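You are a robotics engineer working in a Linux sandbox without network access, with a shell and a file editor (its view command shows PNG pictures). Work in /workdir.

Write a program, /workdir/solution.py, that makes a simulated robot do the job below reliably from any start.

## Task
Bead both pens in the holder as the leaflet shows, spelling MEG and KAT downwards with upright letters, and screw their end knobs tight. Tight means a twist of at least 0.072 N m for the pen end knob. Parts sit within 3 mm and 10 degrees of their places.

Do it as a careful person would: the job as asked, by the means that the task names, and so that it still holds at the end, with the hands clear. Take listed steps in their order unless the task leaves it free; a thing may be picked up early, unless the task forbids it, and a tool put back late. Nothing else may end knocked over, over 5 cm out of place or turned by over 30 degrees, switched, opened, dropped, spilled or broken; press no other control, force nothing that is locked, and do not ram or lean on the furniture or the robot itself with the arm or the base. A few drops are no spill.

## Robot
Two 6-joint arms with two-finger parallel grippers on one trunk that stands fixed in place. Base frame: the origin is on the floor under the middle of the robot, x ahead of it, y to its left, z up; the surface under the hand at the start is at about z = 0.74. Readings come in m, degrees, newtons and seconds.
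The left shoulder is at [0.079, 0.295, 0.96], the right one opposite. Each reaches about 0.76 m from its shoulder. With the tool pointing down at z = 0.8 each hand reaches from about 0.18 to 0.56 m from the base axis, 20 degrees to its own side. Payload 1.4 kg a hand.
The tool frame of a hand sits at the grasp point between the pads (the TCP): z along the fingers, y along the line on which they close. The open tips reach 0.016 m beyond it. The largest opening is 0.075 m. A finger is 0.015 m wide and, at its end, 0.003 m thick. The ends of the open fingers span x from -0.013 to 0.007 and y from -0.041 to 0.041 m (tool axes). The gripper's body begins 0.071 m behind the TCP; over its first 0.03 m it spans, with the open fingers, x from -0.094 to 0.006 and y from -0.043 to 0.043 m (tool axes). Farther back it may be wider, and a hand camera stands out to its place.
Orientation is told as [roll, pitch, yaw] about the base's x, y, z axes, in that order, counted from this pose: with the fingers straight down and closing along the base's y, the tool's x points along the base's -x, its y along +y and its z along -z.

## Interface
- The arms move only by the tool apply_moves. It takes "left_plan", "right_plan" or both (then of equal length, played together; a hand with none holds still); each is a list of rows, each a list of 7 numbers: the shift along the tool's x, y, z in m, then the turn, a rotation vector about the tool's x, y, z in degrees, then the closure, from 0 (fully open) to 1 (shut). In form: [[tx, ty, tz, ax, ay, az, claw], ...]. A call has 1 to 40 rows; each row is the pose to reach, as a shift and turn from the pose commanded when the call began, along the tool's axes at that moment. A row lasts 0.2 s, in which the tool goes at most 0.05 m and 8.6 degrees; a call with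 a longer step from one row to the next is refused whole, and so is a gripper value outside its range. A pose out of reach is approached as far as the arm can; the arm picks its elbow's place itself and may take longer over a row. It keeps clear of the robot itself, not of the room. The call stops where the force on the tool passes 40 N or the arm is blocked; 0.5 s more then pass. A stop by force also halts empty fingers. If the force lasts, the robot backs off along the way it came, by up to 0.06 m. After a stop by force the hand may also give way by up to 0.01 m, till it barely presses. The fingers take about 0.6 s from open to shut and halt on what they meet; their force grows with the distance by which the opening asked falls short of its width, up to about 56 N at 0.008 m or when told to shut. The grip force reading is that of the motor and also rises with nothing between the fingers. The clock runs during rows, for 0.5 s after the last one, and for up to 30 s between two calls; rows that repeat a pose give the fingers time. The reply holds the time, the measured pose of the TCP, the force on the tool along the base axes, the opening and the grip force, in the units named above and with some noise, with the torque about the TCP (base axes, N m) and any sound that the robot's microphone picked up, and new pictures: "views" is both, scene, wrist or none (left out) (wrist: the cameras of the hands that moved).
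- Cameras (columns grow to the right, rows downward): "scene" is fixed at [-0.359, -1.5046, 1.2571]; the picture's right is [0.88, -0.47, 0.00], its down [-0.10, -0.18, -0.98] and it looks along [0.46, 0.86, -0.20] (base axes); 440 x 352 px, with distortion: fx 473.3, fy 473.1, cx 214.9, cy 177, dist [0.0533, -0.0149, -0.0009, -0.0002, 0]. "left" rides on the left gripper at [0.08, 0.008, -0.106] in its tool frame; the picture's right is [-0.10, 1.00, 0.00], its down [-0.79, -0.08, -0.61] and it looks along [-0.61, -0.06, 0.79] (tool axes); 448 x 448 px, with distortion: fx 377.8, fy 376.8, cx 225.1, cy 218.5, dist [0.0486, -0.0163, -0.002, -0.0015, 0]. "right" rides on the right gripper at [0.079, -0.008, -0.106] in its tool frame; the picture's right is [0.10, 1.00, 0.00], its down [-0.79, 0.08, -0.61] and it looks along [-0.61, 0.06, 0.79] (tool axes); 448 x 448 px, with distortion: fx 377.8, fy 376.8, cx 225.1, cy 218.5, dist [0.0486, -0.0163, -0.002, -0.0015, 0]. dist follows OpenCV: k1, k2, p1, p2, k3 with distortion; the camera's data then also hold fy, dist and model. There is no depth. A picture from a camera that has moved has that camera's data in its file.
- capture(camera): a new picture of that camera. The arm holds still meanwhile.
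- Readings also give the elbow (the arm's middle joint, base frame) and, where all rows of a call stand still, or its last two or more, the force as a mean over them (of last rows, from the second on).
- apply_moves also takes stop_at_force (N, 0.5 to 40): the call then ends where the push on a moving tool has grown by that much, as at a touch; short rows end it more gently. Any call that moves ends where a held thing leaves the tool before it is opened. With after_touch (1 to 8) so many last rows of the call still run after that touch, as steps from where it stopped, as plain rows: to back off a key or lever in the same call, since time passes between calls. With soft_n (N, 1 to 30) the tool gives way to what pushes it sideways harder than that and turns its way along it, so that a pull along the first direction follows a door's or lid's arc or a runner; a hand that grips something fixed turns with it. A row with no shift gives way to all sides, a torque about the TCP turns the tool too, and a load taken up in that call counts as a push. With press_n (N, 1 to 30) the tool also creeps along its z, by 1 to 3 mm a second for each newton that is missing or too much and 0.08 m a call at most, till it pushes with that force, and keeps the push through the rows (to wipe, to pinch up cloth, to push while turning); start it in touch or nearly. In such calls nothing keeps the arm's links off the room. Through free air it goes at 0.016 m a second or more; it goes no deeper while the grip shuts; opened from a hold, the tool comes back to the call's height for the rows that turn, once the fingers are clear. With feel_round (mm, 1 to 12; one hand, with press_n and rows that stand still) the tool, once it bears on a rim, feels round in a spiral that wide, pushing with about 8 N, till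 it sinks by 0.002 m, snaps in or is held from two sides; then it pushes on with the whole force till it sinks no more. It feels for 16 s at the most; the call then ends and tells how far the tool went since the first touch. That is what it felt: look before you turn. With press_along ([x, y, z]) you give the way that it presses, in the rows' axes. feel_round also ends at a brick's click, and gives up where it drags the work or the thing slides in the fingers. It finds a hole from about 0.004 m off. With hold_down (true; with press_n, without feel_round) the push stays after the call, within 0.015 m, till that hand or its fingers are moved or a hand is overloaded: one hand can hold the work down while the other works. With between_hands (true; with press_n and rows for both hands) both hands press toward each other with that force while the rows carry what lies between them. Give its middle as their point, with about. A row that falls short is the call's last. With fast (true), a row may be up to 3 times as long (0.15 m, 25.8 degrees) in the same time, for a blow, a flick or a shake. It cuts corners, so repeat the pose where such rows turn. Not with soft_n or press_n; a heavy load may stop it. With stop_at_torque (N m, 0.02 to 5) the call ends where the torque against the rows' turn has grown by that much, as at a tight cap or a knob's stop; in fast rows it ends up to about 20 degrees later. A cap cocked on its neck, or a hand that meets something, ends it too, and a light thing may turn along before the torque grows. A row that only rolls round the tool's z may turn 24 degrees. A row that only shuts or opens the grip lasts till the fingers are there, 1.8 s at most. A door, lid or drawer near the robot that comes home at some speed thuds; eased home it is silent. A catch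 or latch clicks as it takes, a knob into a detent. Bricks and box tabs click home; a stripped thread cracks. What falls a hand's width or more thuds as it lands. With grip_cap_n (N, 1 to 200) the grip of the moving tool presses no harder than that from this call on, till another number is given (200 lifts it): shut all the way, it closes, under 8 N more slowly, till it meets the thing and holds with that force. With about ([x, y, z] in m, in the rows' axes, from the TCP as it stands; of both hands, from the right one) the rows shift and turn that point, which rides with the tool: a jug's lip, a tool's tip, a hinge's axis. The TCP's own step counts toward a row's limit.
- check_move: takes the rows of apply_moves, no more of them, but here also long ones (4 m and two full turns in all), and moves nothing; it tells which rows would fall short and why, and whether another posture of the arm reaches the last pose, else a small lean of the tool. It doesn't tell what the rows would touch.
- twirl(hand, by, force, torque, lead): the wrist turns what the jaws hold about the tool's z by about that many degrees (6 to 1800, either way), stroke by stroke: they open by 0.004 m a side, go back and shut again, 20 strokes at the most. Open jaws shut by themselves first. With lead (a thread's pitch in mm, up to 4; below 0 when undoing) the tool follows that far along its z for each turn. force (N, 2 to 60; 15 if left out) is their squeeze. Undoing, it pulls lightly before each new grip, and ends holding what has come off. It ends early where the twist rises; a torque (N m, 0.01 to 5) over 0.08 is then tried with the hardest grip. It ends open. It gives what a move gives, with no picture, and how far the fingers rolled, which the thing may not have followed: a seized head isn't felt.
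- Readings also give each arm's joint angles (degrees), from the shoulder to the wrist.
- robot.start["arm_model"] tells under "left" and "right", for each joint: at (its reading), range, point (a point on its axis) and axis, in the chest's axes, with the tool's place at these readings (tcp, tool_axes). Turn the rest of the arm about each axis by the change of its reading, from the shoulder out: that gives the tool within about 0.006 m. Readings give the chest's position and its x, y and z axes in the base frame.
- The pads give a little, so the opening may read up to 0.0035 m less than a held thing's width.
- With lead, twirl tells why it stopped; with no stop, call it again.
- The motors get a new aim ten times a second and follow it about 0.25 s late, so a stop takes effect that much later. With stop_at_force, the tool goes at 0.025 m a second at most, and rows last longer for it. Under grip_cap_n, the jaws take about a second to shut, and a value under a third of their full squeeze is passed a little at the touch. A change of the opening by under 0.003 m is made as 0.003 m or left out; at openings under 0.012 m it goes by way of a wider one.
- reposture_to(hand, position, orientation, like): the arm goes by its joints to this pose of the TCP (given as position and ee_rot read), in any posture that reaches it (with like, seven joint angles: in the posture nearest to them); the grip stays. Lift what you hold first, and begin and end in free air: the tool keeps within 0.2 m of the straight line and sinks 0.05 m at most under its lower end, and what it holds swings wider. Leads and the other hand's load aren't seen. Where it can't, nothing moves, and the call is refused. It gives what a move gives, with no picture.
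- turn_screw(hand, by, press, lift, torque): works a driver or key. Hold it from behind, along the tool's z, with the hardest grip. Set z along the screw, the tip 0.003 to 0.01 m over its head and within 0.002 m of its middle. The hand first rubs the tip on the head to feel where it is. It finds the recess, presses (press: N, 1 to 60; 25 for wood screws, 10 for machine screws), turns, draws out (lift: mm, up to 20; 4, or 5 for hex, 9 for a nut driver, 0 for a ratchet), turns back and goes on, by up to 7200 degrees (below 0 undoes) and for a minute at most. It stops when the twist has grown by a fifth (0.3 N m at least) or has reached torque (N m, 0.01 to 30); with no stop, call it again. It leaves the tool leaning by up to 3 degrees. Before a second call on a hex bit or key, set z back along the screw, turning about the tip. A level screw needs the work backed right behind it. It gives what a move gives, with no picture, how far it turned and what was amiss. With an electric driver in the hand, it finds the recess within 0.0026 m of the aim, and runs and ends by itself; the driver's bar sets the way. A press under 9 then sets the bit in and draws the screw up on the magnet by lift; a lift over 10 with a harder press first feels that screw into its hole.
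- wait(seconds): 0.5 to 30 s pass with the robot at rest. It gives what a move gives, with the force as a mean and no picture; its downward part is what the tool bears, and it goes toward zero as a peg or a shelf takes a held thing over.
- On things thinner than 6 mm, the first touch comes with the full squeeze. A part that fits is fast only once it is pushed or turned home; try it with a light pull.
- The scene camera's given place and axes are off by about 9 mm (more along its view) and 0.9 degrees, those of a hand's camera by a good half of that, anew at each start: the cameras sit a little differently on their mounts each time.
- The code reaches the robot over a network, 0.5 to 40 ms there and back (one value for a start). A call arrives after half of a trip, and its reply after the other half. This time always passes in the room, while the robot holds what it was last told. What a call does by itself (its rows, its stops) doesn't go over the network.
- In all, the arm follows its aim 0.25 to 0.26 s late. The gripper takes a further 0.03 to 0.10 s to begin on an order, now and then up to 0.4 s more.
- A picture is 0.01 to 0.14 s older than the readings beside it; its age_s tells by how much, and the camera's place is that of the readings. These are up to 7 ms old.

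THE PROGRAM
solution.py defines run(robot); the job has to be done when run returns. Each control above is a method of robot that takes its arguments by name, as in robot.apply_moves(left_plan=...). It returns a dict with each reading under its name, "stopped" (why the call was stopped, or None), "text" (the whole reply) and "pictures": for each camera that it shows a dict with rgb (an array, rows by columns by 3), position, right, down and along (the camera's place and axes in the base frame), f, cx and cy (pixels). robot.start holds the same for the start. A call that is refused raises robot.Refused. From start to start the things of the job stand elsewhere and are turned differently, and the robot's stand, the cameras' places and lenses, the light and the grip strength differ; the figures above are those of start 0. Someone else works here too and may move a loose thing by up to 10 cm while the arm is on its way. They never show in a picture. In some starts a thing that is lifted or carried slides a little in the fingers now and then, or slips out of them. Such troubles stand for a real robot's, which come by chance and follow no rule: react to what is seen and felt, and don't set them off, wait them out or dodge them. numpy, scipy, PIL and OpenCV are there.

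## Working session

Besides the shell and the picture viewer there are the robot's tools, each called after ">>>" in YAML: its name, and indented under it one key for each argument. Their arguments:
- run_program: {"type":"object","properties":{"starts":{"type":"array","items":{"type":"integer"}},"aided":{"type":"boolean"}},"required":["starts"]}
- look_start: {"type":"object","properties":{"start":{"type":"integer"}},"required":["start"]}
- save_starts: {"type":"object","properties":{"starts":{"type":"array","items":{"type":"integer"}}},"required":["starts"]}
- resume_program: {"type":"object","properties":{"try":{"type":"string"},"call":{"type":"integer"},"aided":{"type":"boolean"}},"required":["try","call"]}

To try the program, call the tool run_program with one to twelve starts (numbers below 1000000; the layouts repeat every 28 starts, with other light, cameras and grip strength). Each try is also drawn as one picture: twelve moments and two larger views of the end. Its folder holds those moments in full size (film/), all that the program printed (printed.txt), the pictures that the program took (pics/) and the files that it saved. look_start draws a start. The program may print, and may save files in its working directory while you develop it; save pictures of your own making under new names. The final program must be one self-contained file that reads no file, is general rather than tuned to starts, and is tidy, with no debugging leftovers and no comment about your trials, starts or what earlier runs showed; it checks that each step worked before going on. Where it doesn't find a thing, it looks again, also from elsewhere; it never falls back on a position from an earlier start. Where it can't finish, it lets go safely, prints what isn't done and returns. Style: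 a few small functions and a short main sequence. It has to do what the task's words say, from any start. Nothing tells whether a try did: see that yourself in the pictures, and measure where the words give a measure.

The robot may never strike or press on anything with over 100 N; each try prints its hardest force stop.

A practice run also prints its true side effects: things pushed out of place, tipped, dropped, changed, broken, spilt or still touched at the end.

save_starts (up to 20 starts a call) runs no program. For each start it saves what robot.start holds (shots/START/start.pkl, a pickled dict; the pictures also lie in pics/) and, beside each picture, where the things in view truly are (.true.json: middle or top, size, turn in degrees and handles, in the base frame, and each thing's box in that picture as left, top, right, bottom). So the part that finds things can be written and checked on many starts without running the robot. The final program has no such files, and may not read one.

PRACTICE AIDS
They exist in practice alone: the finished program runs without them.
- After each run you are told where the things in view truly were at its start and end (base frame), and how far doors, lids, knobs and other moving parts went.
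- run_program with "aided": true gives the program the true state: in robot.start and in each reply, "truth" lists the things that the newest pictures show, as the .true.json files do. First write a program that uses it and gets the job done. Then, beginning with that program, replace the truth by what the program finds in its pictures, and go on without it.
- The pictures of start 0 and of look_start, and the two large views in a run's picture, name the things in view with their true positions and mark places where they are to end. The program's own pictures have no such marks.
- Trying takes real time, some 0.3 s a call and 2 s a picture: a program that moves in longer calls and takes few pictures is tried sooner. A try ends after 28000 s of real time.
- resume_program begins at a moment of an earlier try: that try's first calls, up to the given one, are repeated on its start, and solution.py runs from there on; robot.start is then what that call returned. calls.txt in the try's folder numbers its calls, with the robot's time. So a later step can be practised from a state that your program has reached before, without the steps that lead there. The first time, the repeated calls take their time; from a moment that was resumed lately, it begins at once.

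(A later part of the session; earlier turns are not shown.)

```bash
cd /workdir; cat tools/lib.py tools/data.py tools/t55.py tools/sub.py tools/brief.sh tools/sh.sh tools/pp.py; ls runs | wc -l; ls runs | tail -30
```

```text
import sys,pickle,glob,json,os,numpy as np,cv2
sys.path.insert(0,'/workdir/tools')
from mont import mont
from plot import scat
np.set_printoptions(precision=4,suppress=True,linewidth=220)
def loadlog(run):
    L=pickle.load(open(f'/workdir/runs/{run}/log.pkl','rb'))
    for n,k,r in L:
        for p in r.get('pictures',{}).values():
            if isinstance(p['rgb'],bytes): p['rgb']=cv2.imdecode(np.frombuffer(p['rgb'],np.uint8),1)
    return L
def source():
    return ''.join(open(f).read() for f in sorted(glob.glob('/workdir/parts/*.py')))
def use(g):
    open('/workdir/tmp/src.py','w').write(source())
    exec(compile(source(),'/workdir/tmp/src.py','exec'),g)
    g.setdefault('note',lambda *a:None); g.setdefault('checkpoint',lambda *a:None); [g.setdefault(k,lambda *a:None) for k in ('true_offset','true_way','true_things')]
def flip(im): return np.ascontiguousarray(im[::-1,::-1])
class FakeRobot:
    def __init__(s,start): s.start=start
def survey_of(run,g):
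    """arms, shots, truth of a recorded run"""
    L=loadlog(run);rb=FakeRobot(L[0][2]);arms=[g['Arm'](rb,'left'),g['Arm'](rb,'right')];shots=[];truth={}
    for n,k,r in L:
        for t in r.get('truth',[]): truth[(t['name'],tuple(np.round(t['centre'],2)))]=t
        if n=='start': continue
        for a in arms:
            if a.name in r.get('pictures',{}): a.reading=r;shots.append(g['Shot'](a,r['pictures'][a.name]))
    return arms,shots,list(truth.values())
S12=[0,3,4,7,9,10,11,19,22,24,25,26]
N12=[1,5,6,8,12,13,14,15,16,17,18,20]
def runof(s): return f'010_start{s}' if s in S12 else f'011_start{s}'
def drawparts(im,sh,parts,frame,g,col=(255,0,0),sc=1):
    for part in parts:
        hull=cv2.convexHull(((sh.pixels(g['carry'](frame,part))+.5)*sc-.5).astype(np.float32))
        cv2.polylines(im,[np.round(hull*16).astype(np.int32)],True,col,1,cv2.LINE_AA,4)
def shape_of(t,g):
    n=t['name']
    return g['CUBE'] if 'letter' in n else g['ROUND'] if 'round' in n else g['KNOB'] if 'knob' in n else None
def savecal(s,arms,shots,truth):
    for a in arms: a.robot=a.reading=None
    for x in shots:
        for k in ('lab','slopes','clear'): x.__dict__.pop(k,None)
    pickle.dump((arms,shots,truth),open(f'/workdir/tmp/cal_{s}.pkl','wb'))
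def loadcal(s): return pickle.load(open(f'/workdir/tmp/cal_{s}.pkl','rb'))
def rigid(A,B):
    from scipy.spatial.transform import Rotation
    a,b=A.mean(0),B.mean(0);R=Rotation.align_vectors(B-b,A-a)[0]
    return R,b-a,(R.apply(A-a)+b-B)
def goldshots(s,g):
    """survey shots with cameras anchored on the truth"""
    arms,shots,truth=survey_of(runof(s),g);G=pickle.load(open(f'/workdir/tmp/goldC_{s}.pkl','rb'))
    for a,m in zip(arms,G[4]): a.mount=m
    for x,c in zip(shots,G[0]): x.tool=c@np.linalg.inv(x.arm.mount)
    return arms,shots,truth
def loadck(run,n,g):
    import types
    m=types.ModuleType('sol');m.__dict__.update(g);sys.modules['sol']=m
    class U(pickle.Unpickler):
        def persistent_load(s,i): return None
    return U(open(f'/workdir/runs/{run}/ck_{n:04d}.pkl','rb')).load()
def crop(sh,pt,r=40,sc=4,draw=(),g=None):
    u,v=np.round(sh.pixels(pt[None])[0]).astype(int)
    im=cv2.resize(sh.rgb,None,fx=sc,fy=sc,interpolation=cv2.INTER_CUBIC)
    for (parts,frame),col in zip(draw,((0,255,0),(255,0,255),(0,255,255),(255,255,0))): drawparts(im,sh,parts,frame,g,col,sc)
    im=cv2.copyMakeBorder(im,r*sc,r*sc,r*sc,r*sc,0);u=np.clip(u,0,447);v=np.clip(v,0,447)
    return flip(im[v*sc:(v+2*r)*sc,u*sc:(u+2*r)*sc])
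def cks(run,tag):
    return [int(l[1:l.index(']')]) for l in open(f'/workdir/runs/{run}/notes.txt') if l.strip().endswith('checkpoint '+tag)]
def ideal_bench(L,g,pens_in=True):
    """a bench built from the true places of a layout, with ideal arms"""
    T=pickle.load(open('/workdir/tmp/truths.pkl','rb'))[L];H=pickle.load(open('/workdir/tmp/holders.pkl','rb'))
    pose,turn,Z,Y,DEG=(g[k] for k in 'pose turn Z Y DEG'.split())
    b=g['Bench'](FakeRobot(pickle.load(open(f'/workdir/shots/{L}/start.pkl','rb'))))
    get=lambda n:[t for t in T if n in t['name']]
    if L==9: b.holder=pose((.357,.385,.786),turn(Z,45*DEG))
    else:
        hx,hy=H[L][0][:2,3] if L in H else (.505,.05)
        b.holder=pose((hx+.003,round(hy/.05)*.05,.786))
    r=get('pen rack');r=r[0] if r else dict(centre=[.52,.19,.76],yaw=-90)
    b.rack=pose((*r['centre'][:2],.78),turn(Z,(r['yaw']+90)*DEG))
    r=get('peg board');r=r[0] if r else dict(centre=g['carry'](b.holder,np.array([[.015,-.2,0]]))[0],yaw=-90)
    b.board=pose((*r['centre'][:2],.748),turn(Z,(r['yaw']+90)*DEG))
    for t in T:
        if _shape_of(t,g) is None: continue
        n='knob' if 'knob' in t['name'] else t['name'].split()[0]
        b.pieces.append(g['Piece'](n,pose(t['centre'],turn(Z,t['yaw']*DEG)@turn(Y,(90 if t['tilt']>20 else 0)*DEG)),1.5))
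    for k,n in enumerate(('pink','teal')):
        b.pens[n]=g['Pen'](n,pose(g['carry'](b.holder,g['SOCKETS'])[k]-.04*Z,b.holder[:3,:3]) if pens_in else pose(g['carry'](b.rack,g['RACK_HOLES'])[k]-.034*Z,b.rack[:3,:3]))
    for a in b.arms:
        m=a.motors_for(g['resting'](a))
        ja=np.insert(m/DEG*[-a.side,1,1,1,a.side,a.side]+[0,0,90,90,90,0],2,0)
        a.reading=dict(a.reading);a.reading[f'{a.name}_joint angles']=ja
    return b
_shape_of=shape_of
"""datasets from the checkpoints of aided runs"""
from lib import *
def rawlog(run): return pickle.load(open(f'/workdir/runs/{run}/log.pkl','rb'))
def gather(runs,tag,g):
    out=[]
    for run in runs:
        log=rawlog(run);base=log[0][1].get('base',0)
        for c in cks(run,tag):
            try: d=loadck(run,c,g)
            except Exception as e: continue
            if not isinstance(d[0],(list,tuple)): continue
            T=[t for n,k,r in log[max(c-base-5,0):c-base+1] for t in r.get('truth',[])]
            T=list({(t['name'],tuple(np.round(t['centre'],2))):t for t in T}.values())
            out.append((run,c,d,T))
    return out
def runs_of(*prefixes): return sorted(os.path.basename(p) for x in prefixes for p in glob.glob(f'/workdir/runs/{x}_*'))
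def kind(t):
    n=t['name']; return 'knob' if 'knob' in n else n.split()[0]
def nearest(T,place,within=.02):
    T=[t for t in T if ('bead' in t['name'] and 'board' not in t['name']) or 'knob' in t['name']]
    if not T: return None
    t=min(T,key=lambda t:np.linalg.norm(t['centre']-place))
    return t if np.linalg.norm(t['centre']-place)<within else None
def label(im,s):
    im=im.copy();cv2.putText(im,s,(2,11),0,.4,(0,0,0),3,cv2.LINE_AA);cv2.putText(im,s,(2,11),0,.4,(255,255,0),1,cv2.LINE_AA);return im
def sheet(ims,cols,path='/workdir/tmp/a.png'):
    h,w=ims[0].shape[:2];ims=list(ims)+[np.zeros((h,w,3),np.uint8)]*(-len(ims)%cols)
    cv2.imwrite(path,np.vstack([np.hstack(ims[i:i+cols]) for i in range(0,len(ims),cols)])[...,::-1])
import sys,time; sys.path.insert(0,'/workdir/tools')
from data import *
use(globals())
D=gather(runs_of('024'),'close',globals())
done=set();ims=[]
def agree(shots,p):
    v=[]
    for sh in shots:
        q=replace(p,pose=fit([sh],p.parts,p.pose,np.c_[across(p.place-sh.eye)*MM,np.zeros((2,3))],wobble=0)[0])
        pts,nor=outline(sh,q.parts(sh),q.pose)
        if len(pts): v.append(sh.agreement(sh.pixels(carry(q.pose,pts)),nor).mean())
    return np.mean(v)
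def texture(shots,place):
    disc=np.vstack([ring(r*MM,corners=16) for r in (1,2,3,4,5)]);v=[];l=[]
    for sh in shots:
        px=sh.pixels(place+disc@sh.camera[:3,:3].T);s=sample(sh.slopes,px)
        L=sh.lab[...,0];lap=np.abs(cv2.GaussianBlur(L,(0,0),.6)-cv2.GaussianBlur(L,(0,0),1.8))
        v.append(np.percentile(sample(lap,px),60));l.append(np.median(sample(L,px))/np.median(L[sh.clear>0]))
    return np.mean(v),np.mean(l)
for run,c,(shots,piece,seen),T in D:
    if isinstance(piece,Pen): continue
    t=nearest(T,piece.place,.025)
    k=kind(t) if t else None
    key=(run,k,tuple(np.round(t['centre'] if t else piece.place,2)),piece.place.round(2)[0] if k=='knob' else 0)
    if k not in ('white','knob','black',None) or key in done: continue
    done.add(key);out=[];t0=time.time()
    z=.747 if t is None else t['centre'][2]
    for name in ('white','knob'):
        p=Piece(name,pose((*piece.place[:2],z)))
        p=replace(p,pose=spot(shots,p.parts,p.pose,np.diag([5,5,1.5])*MM,wobble=2))
        p=p.fitted(shots,upright(MM,MM),wobble=2)
        out.append(f"{name} {agree(shots,p):.2f} {p.strength:.2f} {((t['centre']-p.place)/MM).round() if t else ''} tex {np.round(texture(shots,p.place),2)}")
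    print(run[-2:],c,k,piece.name,' | '.join(out),round(time.time()-t0,1))
def sub(f,*pairs):
    f='/workdir/parts/'+f;s=open(f).read()
    for a,b in zip(pairs[::2],pairs[1::2]):
        assert a in s,(f,a)
        s=s.replace(a,b)
    open(f,'w').write(s)
def cut(f,a,b,new):
    f='/workdir/parts/'+f;s=open(f).read();i=s.index(a);j=s.index(b,i) if b else len(s)
    open(f,'w').write(s[:i]+new+s[j:])
#!/bin/bash
# brief.sh RUN [extra grep -v pattern]
grep -v "checkpoint\|  grasp\|\] piece\|rod \[\|\] hold\|\] lower\| way \|\] block\|\] pen \|finger str\|calibration\|\] left \[\|\] right \[\|${2:-zzzz}" runs/$1/notes.txt | grep -v "^ \|^Trace\|^$" | sed "s/array(//; s/'yaw', //; s/'tilt', //; s/  */ /g; s/\[ /[/g" | cut -c1-170
sh () 
{ 
    awk -v lo=$2 -v hi=$3 '{ if (match($0,/^\[[0-9]+\]/)) { c=substr($0,2,RLENGTH-2)+0; if (c>=lo && c<=hi) print } }' runs/$1/notes.txt | grep -v checkpoint | sed "s/array(//; s/'yaw', //; s/'tilt', //; s/  */ /g; s/\[ /[/g" | cut -c1-190
}
import sys; sys.path.insert(0,'/workdir/tools')
from data import *
# pp.py COLS SIZE RUN:lo-hi ... ; whole pictures
cols,size=int(sys.argv[1]),int(sys.argv[2]);ims=[]
for a in sys.argv[3:]:
    run,r=a.split(':');lo,hi=map(int,r.split('-'));L=rawlog(run);base=L[0][1].get('base',0)
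    for i,(n,k,rep) in enumerate(L):
        if lo<=i+base<=hi:
            for c,p in rep.get('pictures',{}).items():
                im=cv2.imdecode(np.frombuffer(p['rgb'],np.uint8),1)
                ims.append(label(cv2.resize(im if c=='scene' else flip(im),(size,size),interpolation=cv2.INTER_AREA),f'{run[-2:]}:{i+base} {c}'))
sheet(ims,cols)
57
011_start18
011_start20
011_start5
011_start6
011_start8
012_start32
012_start37
012_start38
012_start51
012_start55
013_start55
014_start55
015_start55
016_start55
017_start55
018_start55
019_start55
020_start55
021_start55
022_start55
023_start55
024_start28
024_start29
024_start33
024_start34
024_start35
024_start36
024_start40
024_start41
025_start34
```

```bash
cd /workdir; grep -n "  knob \|tighten\|TROUBLE\|STEP a knob\|RESULT" runs/024_start36/notes.txt | cut -c1-260 | tail -24; grep "stroke" runs/024_start36/notes.txt | awk '{print $1,$3,$4,$5}' | tr '\n' ';' | cut -c1-1500
```

```text
315:[471] TROUBLE the purple piece does not go onto the teal pen
469:[739] TROUBLE no white piece was found within reach
510:[792] STEP a knob tight onto the pink pen
604:[919] tighten left 0.0 20 40 [1.1 2.9 0.9] 0.93 true (array([11., -7., -1.]), 'yaw', 136.0, 0, 'tilt', 2, 2)
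614:[1007]   knob [('pink', 0.746, -93.0, 0), ('white', 0.824, 85.0, 0), ('green', 0.838, 85.0, 0), ('yellow', 0.852, -97.0, 0), ('red', 0.866, -97.0, 0), ('white', 0.88, -33.0, 0), ('pen', 0.897, 148.0, 0)]
623:[1091]   knob [('pink', 0.746, -90.0, 1), ('white', 0.824, 89.0, 1), ('green', 0.838, 89.0, 1), ('yellow', 0.852, -94.0, 1), ('red', 0.866, -94.0, 1), ('white', 0.88, -30.0, 1), ('pen', 0.895, -173.0, 1)]
632:[1177]   knob [('pink', 0.746, -95.0, 0), ('white', 0.824, 82.0, 0), ('green', 0.838, 82.0, 0), ('yellow', 0.852, -101.0, 0), ('red', 0.866, -101.0, 0), ('white', 0.88, -40.0, 0), ('pen', 0.894, -140.0, 0)]
641:[1266]   knob [('pink', 0.746, -95.0, 0), ('white', 0.824, 82.0, 0), ('green', 0.838, 80.0, 0), ('yellow', 0.852, -105.0, 0), ('red', 0.866, -107.0, 0), ('white', 0.88, -49.0, 0), ('pen', 0.894, 78.0, 0)]
650:[1355]   knob [('pink', 0.746, 147.0, 0), ('white', 0.824, -37.0, 0), ('green', 0.838, -40.0, 0), ('yellow', 0.852, 135.0, 0), ('red', 0.866, 133.0, 0), ('white', 0.88, -171.0, 0), ('pen', 0.894, -53.0, 0)]
656:[1408] TROUBLE the knob does not come tight
660:[1420] tighten left 0.0 20 40 [-2.1  0.   1.8] 1.07 true (array([12., -7., -6.]), 'yaw', -127.0, 0, 'tilt', 2, 1)
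662:[1424] TROUBLE the hand was stopped while turning the knob
666:[1436] tighten left 0.0 20 40 [-0.6  2.7  1.7] 1.07 true (array([13., -7., -6.]), 'yaw', -127.0, 0, 'tilt', 2, 2)
668:[1443] TROUBLE the hand was stopped while turning the knob
672:[1455] tighten left 0.0 20 40 [-7.5  3.   2.4] 1.06 true (array([13., -8., -7.]), 'yaw', -127.0, 0, 'tilt', 2, 1)
674:[1461] TROUBLE the hand was stopped while turning the knob
[928] 20 0.0126 18.2;[939] 20 0.0129 17.8;[950] 20 0.0129 17.7;[964] 20 0.0129 17.4;[974] 20 0.0129 16.2;[984] 20 0.0129 15.9;[994] 20 0.0133 16.6;[1004] 20 0.0129 16.7;[1015] 20 0.0133 16.3;[1025] 20 0.0133 16.1;[1036] 20 0.0129 16.9;[1046] 20 0.0126 16.3;[1056] 20 0.0129 16.9;[1068] 20 0.0129 16.6;[1078] 20 0.0129 16.5;[1088] 20 0.0129 16.8;[1099] 20 0.0129 16.4;[1113] 20 0.0129 16.5;[1123] 20 0.0129 16.8;[1134] 20 0.0133 17.0;[1144] 20 0.0133 16.0;[1154] 20 0.0133 15.6;[1164] 20 0.0133 16.0;[1174] 20 0.0126 17.7;[1186] 20 0.0129 16.5;[1197] 20 0.0133 18.1;[1207] 20 0.0129 19.9;[1217] 20 0.0129 20.0;[1228] 20 0.0129 18.0;[1238] 20 0.0129 17.8;[1250] 20 0.0129 18.3;[1262] 30 0.0129 30.8;[1274] 40 0.0126 33.2;[1287] 200 0.0126 57.9;[1297] 20 0.0129 18.9;[1310] 20 0.0129 18.8;[1320] 20 0.0129 18.7;[1331] 20 0.0129 18.9;[1342] 20 0.0129 18.4;[1352] 20 0.0129 18.2;[1363] 20 0.0133 18.1;[1373] 20 0.0133 18.5;[1384] 30 0.0129 30.5;[1395] 40 0.0129 33.7;[1406] 200 0.0122 58.0;
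```

```bash
cd /workdir; grep "stroke" runs/024_start36/notes.txt | sed 's/np.float64//g' | cut -c1-150 | sed -n 1,48p
```

```text
[928] stroke 20 0.0126 18.2 [0.07, 0.03, 0.08, 0.08, 0.08, 0.06] 0.067 -inf [-7.7, 0.9, -1.7]
[939] stroke 20 0.0129 17.8 [0.09, 0.07, 0.07, 0.07, 0.08, 0.11] 0.082 -inf [-7.7, 0.4, -2.5]
[950] stroke 20 0.0129 17.7 [-0.01, 0.04, 0.07, 0.07, 0.08, 0.11] 0.06 -inf [2.2, -1.6, -0.3]
[964] stroke 20 0.0129 17.4 [0.06, 0.09, 0.09, 0.09, 0.09, 0.05] 0.078 -inf [-7.4, 1.6, 0.1]
[974] stroke 20 0.0129 16.2 [0.1, 0.13, 0.11, 0.07, 0.08, 0.03] 0.087 0.014 [-6.1, 0.3, -3.0]
[984] stroke 20 0.0129 15.9 [0.04, 0.1, 0.08, 0.04, 0.05, 0.04] 0.058 -0.02 [-5.6, 0.5, -2.9]
[994] stroke 20 0.0133 16.6 [0.05, 0.06, 0.05, 0.1, 0.1, 0.06] 0.07 -0.003 [-4.7, 0.3, -1.1]
[1004] stroke 20 0.0129 16.7 [0.04, 0.08, 0.11, 0.06, 0.09, 0.07] 0.075 0.005 [-5.3, 0.4, -1.8]
[1015] stroke 20 0.0133 16.3 [0.13, 0.06, 0.09, 0.08, 0.06, 0.08] 0.083 0.011 [-8.9, 1.5, -2.8]
[1025] stroke 20 0.0133 16.1 [0.08, 0.09, 0.09, 0.11, 0.02, 0.05] 0.073 -0.002 [-6.6, 0.7, -2.4]
[1036] stroke 20 0.0129 16.9 [0.03, 0.04, 0.06, 0.08, 0.09, 0.07] 0.062 -0.012 [-7.5, 0.1, -2.0]
[1046] stroke 20 0.0126 16.3 [0.08, 0.07, 0.05, 0.06, 0.07, 0.04] 0.062 -0.012 [-5.8, 0.3, -1.7]
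[1056] stroke 20 0.0129 16.9 [0.1, 0.08, 0.09, 0.06, 0.1, 0.09] 0.087 0.015 [-5.1, -0.1, -2.2]
[1068] stroke 20 0.0129 16.6 [0.07, 0.08, 0.07, 0.08, 0.04, 0.05] 0.065 -0.008 [-7.7, 0.4, -2.1]
[1078] stroke 20 0.0129 16.5 [0.07, 0.09, 0.11, 0.08, 0.12, 0.15] 0.103 0.032 [-9.5, 1.0, -1.8]
[1088] stroke 20 0.0129 16.8 [0.05, 0.09, 0.04, 0.09, 0.06, 0.08] 0.068 -0.005 [-6.8, 0.1, -2.1]
[1099] stroke 20 0.0129 16.4 [0.05, 0.12, 0.11, 0.13, 0.05, 0.07] 0.088 0.017 [-6.6, 1.1, -2.6]
[1113] stroke 20 0.0129 16.5 [0.09, 0.07, 0.1, 0.09, 0.09, 0.04] 0.08 0.007 [-8.0, 1.5, -1.8]
[1123] stroke 20 0.0129 16.8 [0.1, 0.1, 0.08, 0.05, 0.07, 0.08] 0.08 0.006 [-5.9, 1.5, 0.3]
[1134] stroke 20 0.0133 17.0 [0.07, 0.07, 0.07, 0.11, 0.09, 0.04] 0.075 0.0 [-6.0, 0.5, -1.8]
[1144] stroke 20 0.0133 16.0 [0.06, 0.14, 0.07, -0.04, 0.1, 0.11] 0.073 -0.002 [-8.5, 0.8, -2.1]
[1154] stroke 20 0.0133 15.6 [0.02, 0.08, 0.11, 0.11, 0.05, 0.1] 0.078 0.003 [-8.5, 0.7, -4.4]
[1164] stroke 20 0.0133 16.0 [0.08, 0.06, 0.08, 0.08, 0.06, 0.1] 0.077 0.002 [-1.2, -0.1, 0.3]
[1174] stroke 20 0.0126 17.7 [0.11, 0.08, 0.06, 0.06, 0.1, 0.08] 0.082 0.007 [-7.4, 0.4, -1.7]
[1186] stroke 20 0.0129 16.5 [0.07, 0.04, 0.07, 0.07, 0.09, 0.1] 0.073 -0.003 [3.7, -3.2, 0.4]
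[1197] stroke 20 0.0133 18.1 [0.09, 0.07, 0.13, 0.15, 0.16, 0.1] 0.117 0.042 [-6.2, 1.3, -1.6]
[1207] stroke 20 0.0129 19.9 [0.1, 0.16, 0.11, 0.08, 0.09, 0.13] 0.112 0.036 [-3.6, -0.9, -1.9]
[1217] stroke 20 0.0129 20.0 [0.02, 0.16, 0.14, 0.13, 0.07, 0.12] 0.107 0.03 [-9.3, 1.7, -3.3]
[1228] stroke 20 0.0129 18.0 [0.08, 0.13, 0.11, 0.11, 0.11, 0.13] 0.112 0.034 [-4.3, 0.1, -0.3]
[1238] stroke 20 0.0129 17.8 [0.07, 0.16, 0.15, 0.1, 0.09, 0.13] 0.117 0.038 [2.1, -0.7, 1.7]
[1250] stroke 20 0.0129 18.3 [0.08, 0.09, 0.17, 0.11, 0.14, 0.16] 0.125 0.047 [-8.9, 1.7, 0.4]
[1262] stroke 30 0.0129 30.8 [0.17, 0.25, 0.03, 0.14, 0.18, 0.27] 0.173 0.095 [-7.7, 1.5, 1.2]
[1274] stroke 40 0.0126 33.2 [0.27, 0.24, 0.13, 0.05, 0.1, 0.16] 0.158 0.079 [-7.1, 0.1, -0.4]
[1287] stroke 200 0.0126 57.9 [0.16, 0.19, 0.05, -0.04, 0.08, 0.14] 0.097 0.017 [-3.8, -0.8, -0.1]
[1297] stroke 20 0.0129 18.9 [0.16, 0.1, 0.12, 0.1, 0.09, 0.14] 0.118 0.038 [-8.6, 0.1, -0.6]
[1310] stroke 20 0.0129 18.8 [0.04, 0.13, 0.1, 0.18, 0.14, 0.12] 0.118 0.038 [-9.6, 1.1, -2.7]
[1320] stroke 20 0.0129 18.7 [0.09, 0.1, 0.13, 0.17, 0.14, 0.11] 0.123 0.042 [-2.1, 0.3, -1.5]
[1331] stroke 20 0.0129 18.9 [0.14, 0.09, 0.11, 0.14, 0.15, 0.07] 0.117 0.035 [-9.0, 1.5, -3.6]
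[1342] stroke 20 0.0129 18.4 [0.16, 0.11, 0.16, 0.13, 0.13, 0.06] 0.125 0.043 [-6.0, -0.2, -2.2]
[1352] stroke 20 0.0129 18.2 [0.14, 0.04, 0.08, 0.12, 0.13, 0.12] 0.105 0.023 [5.7, -1.4, 2.2]
[1363] stroke 20 0.0133 18.1 [0.11, 0.11, 0.07, 0.17, 0.12, 0.13] 0.118 0.036 [-6.9, 1.5, -1.9]
[1373] stroke 20 0.0133 18.5 [0.16, 0.13, 0.06, 0.14, 0.19, 0.11] 0.132 0.048 [-6.4, -0.2, -2.0]
[1384] stroke 30 0.0129 30.5 [0.16, 0.17, 0.07, 0.15, 0.15, 0.15] 0.142 0.057 [-9.1, -0.2, -0.3]
[1395] stroke 40 0.0129 33.7 [0.22, 0.16, 0.13, 0.16, 0.19, 0.19] 0.175 0.088 [-8.6, 2.5, -0.4]
[1406] stroke 200 0.0122 58.0 [0.21, 0.18, 0.05, -0.03, 0.04, 0.11] 0.093 0.007 [-5.7, -1.1, 0.4]
```

```bash
cd /workdir; for r in runs/024_*; do echo $r picks $(grep -c "\] pick" $r/notes.txt) missed $(grep -c MISSED $r/notes.txt); grep "TROUBLE" $r/notes.txt | cut -c1-90 | head -8; done; grep -h "\] hold" runs/024_*/notes.txt | python3 -c "
import sys,re,numpy as np
for l in sys.stdin:
    m=re.search(r'moved \[([^\]]*)\]',l);v=np.array(m.group(1).split(),float)
    if np.abs(v[:3]).max()>2.0 or np.abs(v[3:]).max()>6: print(l[:130].strip())
" | head -30; grep -l stop_at_torque runs/*/calls.txt
```

```text
runs/024_start28 picks 12 missed 0
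[729] TROUBLE no white piece was found within reach
[852] TROUBLE no white piece was found within reach
[976] TROUBLE no white piece was found within reach
[1092] TROUBLE no white piece was found within reach
runs/024_start29 picks 4 missed 4
[223] TROUBLE the white piece does not go onto the pink pen
runs/024_start33 picks 4 missed 0
[163] TROUBLE no pink piece was found within reach
[290] TROUBLE the left arm was held up on its way
runs/024_start34 picks 3 missed 0
[164] TROUBLE the left arm was held up on its way
runs/024_start35 picks 6 missed 0
[170] TROUBLE the black piece is not in the fingers
[302] TROUBLE no blue piece was found within reach
[367] TROUBLE no blue piece was found within reach
[432] TROUBLE no blue piece was found within reach
runs/024_start36 picks 15 missed 4
[471] TROUBLE the purple piece does not go onto the teal pen
[739] TROUBLE no white piece was found within reach
[1408] TROUBLE the knob does not come tight
[1424] TROUBLE the hand was stopped while turning the knob
[1443] TROUBLE the hand was stopped while turning the knob
[1461] TROUBLE the hand was stopped while turning the knob
runs/024_start40 picks 4 missed 0
[112] TROUBLE the teal pen does not go into its hole
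[326] TROUBLE no white piece was found within reach
runs/024_start41 picks 0 missed 0
[65] TROUBLE the right arm was held up on its way
[70] TROUBLE the right arm was held up on its way
[75] TROUBLE the right arm was held up on its way
[80] TROUBLE the right arm was held up on its way
[102] hold pink [-2.1 -0.6  8.1] moved [-3.1 -0.6 -2.4 -0.   1.5  0. ] 1.2 0.0101 true (array([ 7., -5., -1.]), 'yaw', -92.0, -62,
[243] hold pink [-2.6  0.4  8.4] moved [-2.5  0.3 -1.9 -0.   0.9  0. ] 1.21 0.0101 true (array([-5.,  3.,  1.]), 'yaw', -150.0, -1
[78] hold teal [-0.5 -0.1  8.3] moved [-2.3 -0.1 -1.7  0.   0.9  0. ] 1.47 0.01 true (array([-6.,  2.,  0.]), 'yaw', -86.0, -56, '
[78] hold teal [-0.4 -0.2  6. ] moved [-3.1 -0.2 -2.4  0.  -1.4 -0. ] 1.19 0.01 true (array([ 9., -5.,  0.]), 'yaw', -120.0, 91, '
[813] hold knob [2.  3.9 9.7] moved [ 1.4  3.3  0.9 -0.   1.7  0. ] 1.06 0.0126 true (array([12., -7.,  1.]), 'yaw', 40.0, -30, 't
[842] hold knob [ 1.2 -1.4  9.1] moved [-0.9 -1.4 -0.9  0.   7.  -0. ] 0.82 0.0141 true (array([ 64., -25.,  -5.]), 'yaw', 89.0, -
[161] hold pink [-2.7 -0.3  8.1] moved [-2.4 -0.  -1.9 -0.   0.9  0. ] 1.49 0.0101 true (array([ 2., -6.,  2.]), 'yaw', -91.0, -60
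```

```bash
cd /workdir; cat tools/t27.py; ls tmp/*.pkl | tr '\n' ' '; cat tools/t39.py | head -30
```

```text
from lib import *
import time
use(globals())
for s in map(int,sys.argv[1:]):
    arms,shots,truth=loadcal(s+100);t0=time.time();boxes=arms[0].boxes
    P=find_pieces(shots,boxes[-1])
    small=[t for t in truth if shape_of(t,globals()) is not None]
    for p in P:
        t=min(small,key=lambda t:np.linalg.norm(t['centre']-p.place));d=np.linalg.norm(t['centre']-p.place);real=d<.015
        if not real and boxes[0].distance(p.place)<.02: continue
        nm='knob' if 'knob' in t['name'] else t['name'].split()[0]
        good=real and nm==p.name and p.stands==(t['tilt']<20)
        if real: t['hit']=1
        print('OK ' if good else 'BAD' if real else 'FP ',s,p.name,nm if real else '',p.place.round(3),'dz',round((p.place[2]-t['centre'][2])/MM,1),'odd',round(float(p.odd[0]),2),'ar',p.odd[1],'n',p.n,'st',round(p.strength,2),'up',p.pose[2,2].round(1),np.round(p.scores,1 if p.shape is CUBE else 2))
    for t in small:
        if 'hit' not in t: print('MISS',s,t['name'],t['centre'],len(watching(shots,np.array(t['centre']))))
    print('TIME',s,round(time.time()-t0),len(P))
tmp/cal_0.pkl tmp/cal_1.pkl tmp/cal_10.pkl tmp/cal_100.pkl tmp/cal_101.pkl tmp/cal_103.pkl tmp/cal_104.pkl tmp/cal_105.pkl tmp/cal_106.pkl tmp/cal_107.pkl tmp/cal_108.pkl tmp/cal_109.pkl tmp/cal_11.pkl tmp/cal_110.pkl tmp/cal_111.pkl tmp/cal_112.pkl tmp/cal_113.pkl tmp/cal_114.pkl tmp/cal_115.pkl tmp/cal_116.pkl tmp/cal_117.pkl tmp/cal_118.pkl tmp/cal_119.pkl tmp/cal_12.pkl tmp/cal_120.pkl tmp/cal_122.pkl tmp/cal_124.pkl tmp/cal_125.pkl tmp/cal_126.pkl tmp/cal_13.pkl tmp/cal_14.pkl tmp/cal_15.pkl tmp/cal_16.pkl tmp/cal_17.pkl tmp/cal_18.pkl tmp/cal_19.pkl tmp/cal_20.pkl tmp/cal_22.pkl tmp/cal_24.pkl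 tmp/cal_25.pkl tmp/cal_26.pkl tmp/cal_3.pkl tmp/cal_4.pkl tmp/cal_5.pkl tmp/cal_6.pkl tmp/cal_7.pkl tmp/cal_8.pkl tmp/cal_9.pkl tmp/fit2_006_start2_left.pkl tmp/fit2_006_start2_right.pkl tmp/fit2_006_start30_left.pkl tmp/fit2_006_start30_right.pkl tmp/fit_006_start2_left.pkl tmp/fit_006_start2_right.pkl tmp/fit_006_start30_left.pkl tmp/fit_006_start30_right.pkl tmp/goldC_0.pkl tmp/goldC_1.pkl tmp/goldC_10.pkl tmp/goldC_11.pkl tmp/goldC_12.pkl tmp/goldC_13.pkl tmp/goldC_14.pkl tmp/goldC_15.pkl tmp/goldC_16.pkl tmp/goldC_17.pkl tmp/goldC_18.pkl tmp/goldC_19.pkl tmp/goldC_20.pkl tmp/goldC_22.pkl tmp/goldC_24.pkl tmp/goldC_25.pkl tmp/goldC_26.pkl tmp/goldC_3.pkl tmp/goldC_4.pkl tmp/goldC_5.pkl tmp/goldC_6.pkl tmp/goldC_7.pkl tmp/goldC_8.pkl tmp/goldC_9.pkl tmp/gold_0.pkl tmp/gold_1.pkl tmp/gold_10.pkl tmp/gold_11.pkl tmp/gold_12.pkl tmp/gold_13.pkl tmp/gold_14.pkl tmp/gold_15.pkl tmp/gold_16.pkl tmp/gold_17.pkl tmp/gold_18.pkl tmp/gold_19.pkl tmp/gold_20.pkl tmp/gold_22.pkl tmp/gold_24.pkl tmp/gold_25.pkl tmp/gold_26.pkl tmp/gold_3.pkl tmp/gold_4.pkl tmp/gold_5.pkl tmp/gold_6.pkl tmp/gold_7.pkl tmp/gold_8.pkl tmp/gold_9.pkl tmp/goldv_0.pkl tmp/goldv_10.pkl tmp/goldv_11.pkl tmp/goldv_19.pkl tmp/goldv_22.pkl tmp/goldv_24.pkl tmp/goldv_25.pkl tmp/goldv_26.pkl tmp/goldv_3.pkl tmp/goldv_4.pkl tmp/goldv_7.pkl tmp/goldv_9.pkl tmp/holders.pkl tmp/pieces_1.pkl tmp/pieces_12.pkl tmp/pieces_13.pkl tmp/pieces_14.pkl tmp/pieces_15.pkl tmp/pieces_16.pkl tmp/pieces_17.pkl tmp/pieces_18.pkl tmp/pieces_20.pkl tmp/pieces_5.pkl tmp/pieces_6.pkl tmp/pieces_8.pkl tmp/tr_006_start2_left.pkl tmp/tr_006_start2_right.pkl tmp/tr_006_start30_left.pkl tmp/tr_006_start30_right.pkl tmp/truths.pkl from lib import *
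use(globals())
ims=[];run=sys.argv[1];sel=slice(*map(int,sys.argv[2:4])) if len(sys.argv)>2 else slice(None)
for n in cks(run,'sighted')[sel]:
    shots,held,pen=loadck(run,n,globals())
    own,s=shots
    p=held_from_side(s,own.arm);rod=pen.spotted(s,8*MM,(DEG,DEG,0));rod0=pen.spotted(own,8*MM,(DEG,DEG,0))
    print(n,(p.place-held.place)/MM,round(p.strength,2),(rod.tip-pen.tip)/MM,round(rod.strength,2))
    ims.append(crop(s,pen.tip+.008*Z,25,6,[(p.parts(s),p.pose),(rod.parts(s),rod.pose)],globals()))
    ims.append(crop(own,pen.tip+.008*Z,50,3,[(held.parts(own),held.pose),(rod0.parts(own),rod0.pose)],globals()))
mont(ims,6,'/workdir/tmp/a.png')
```

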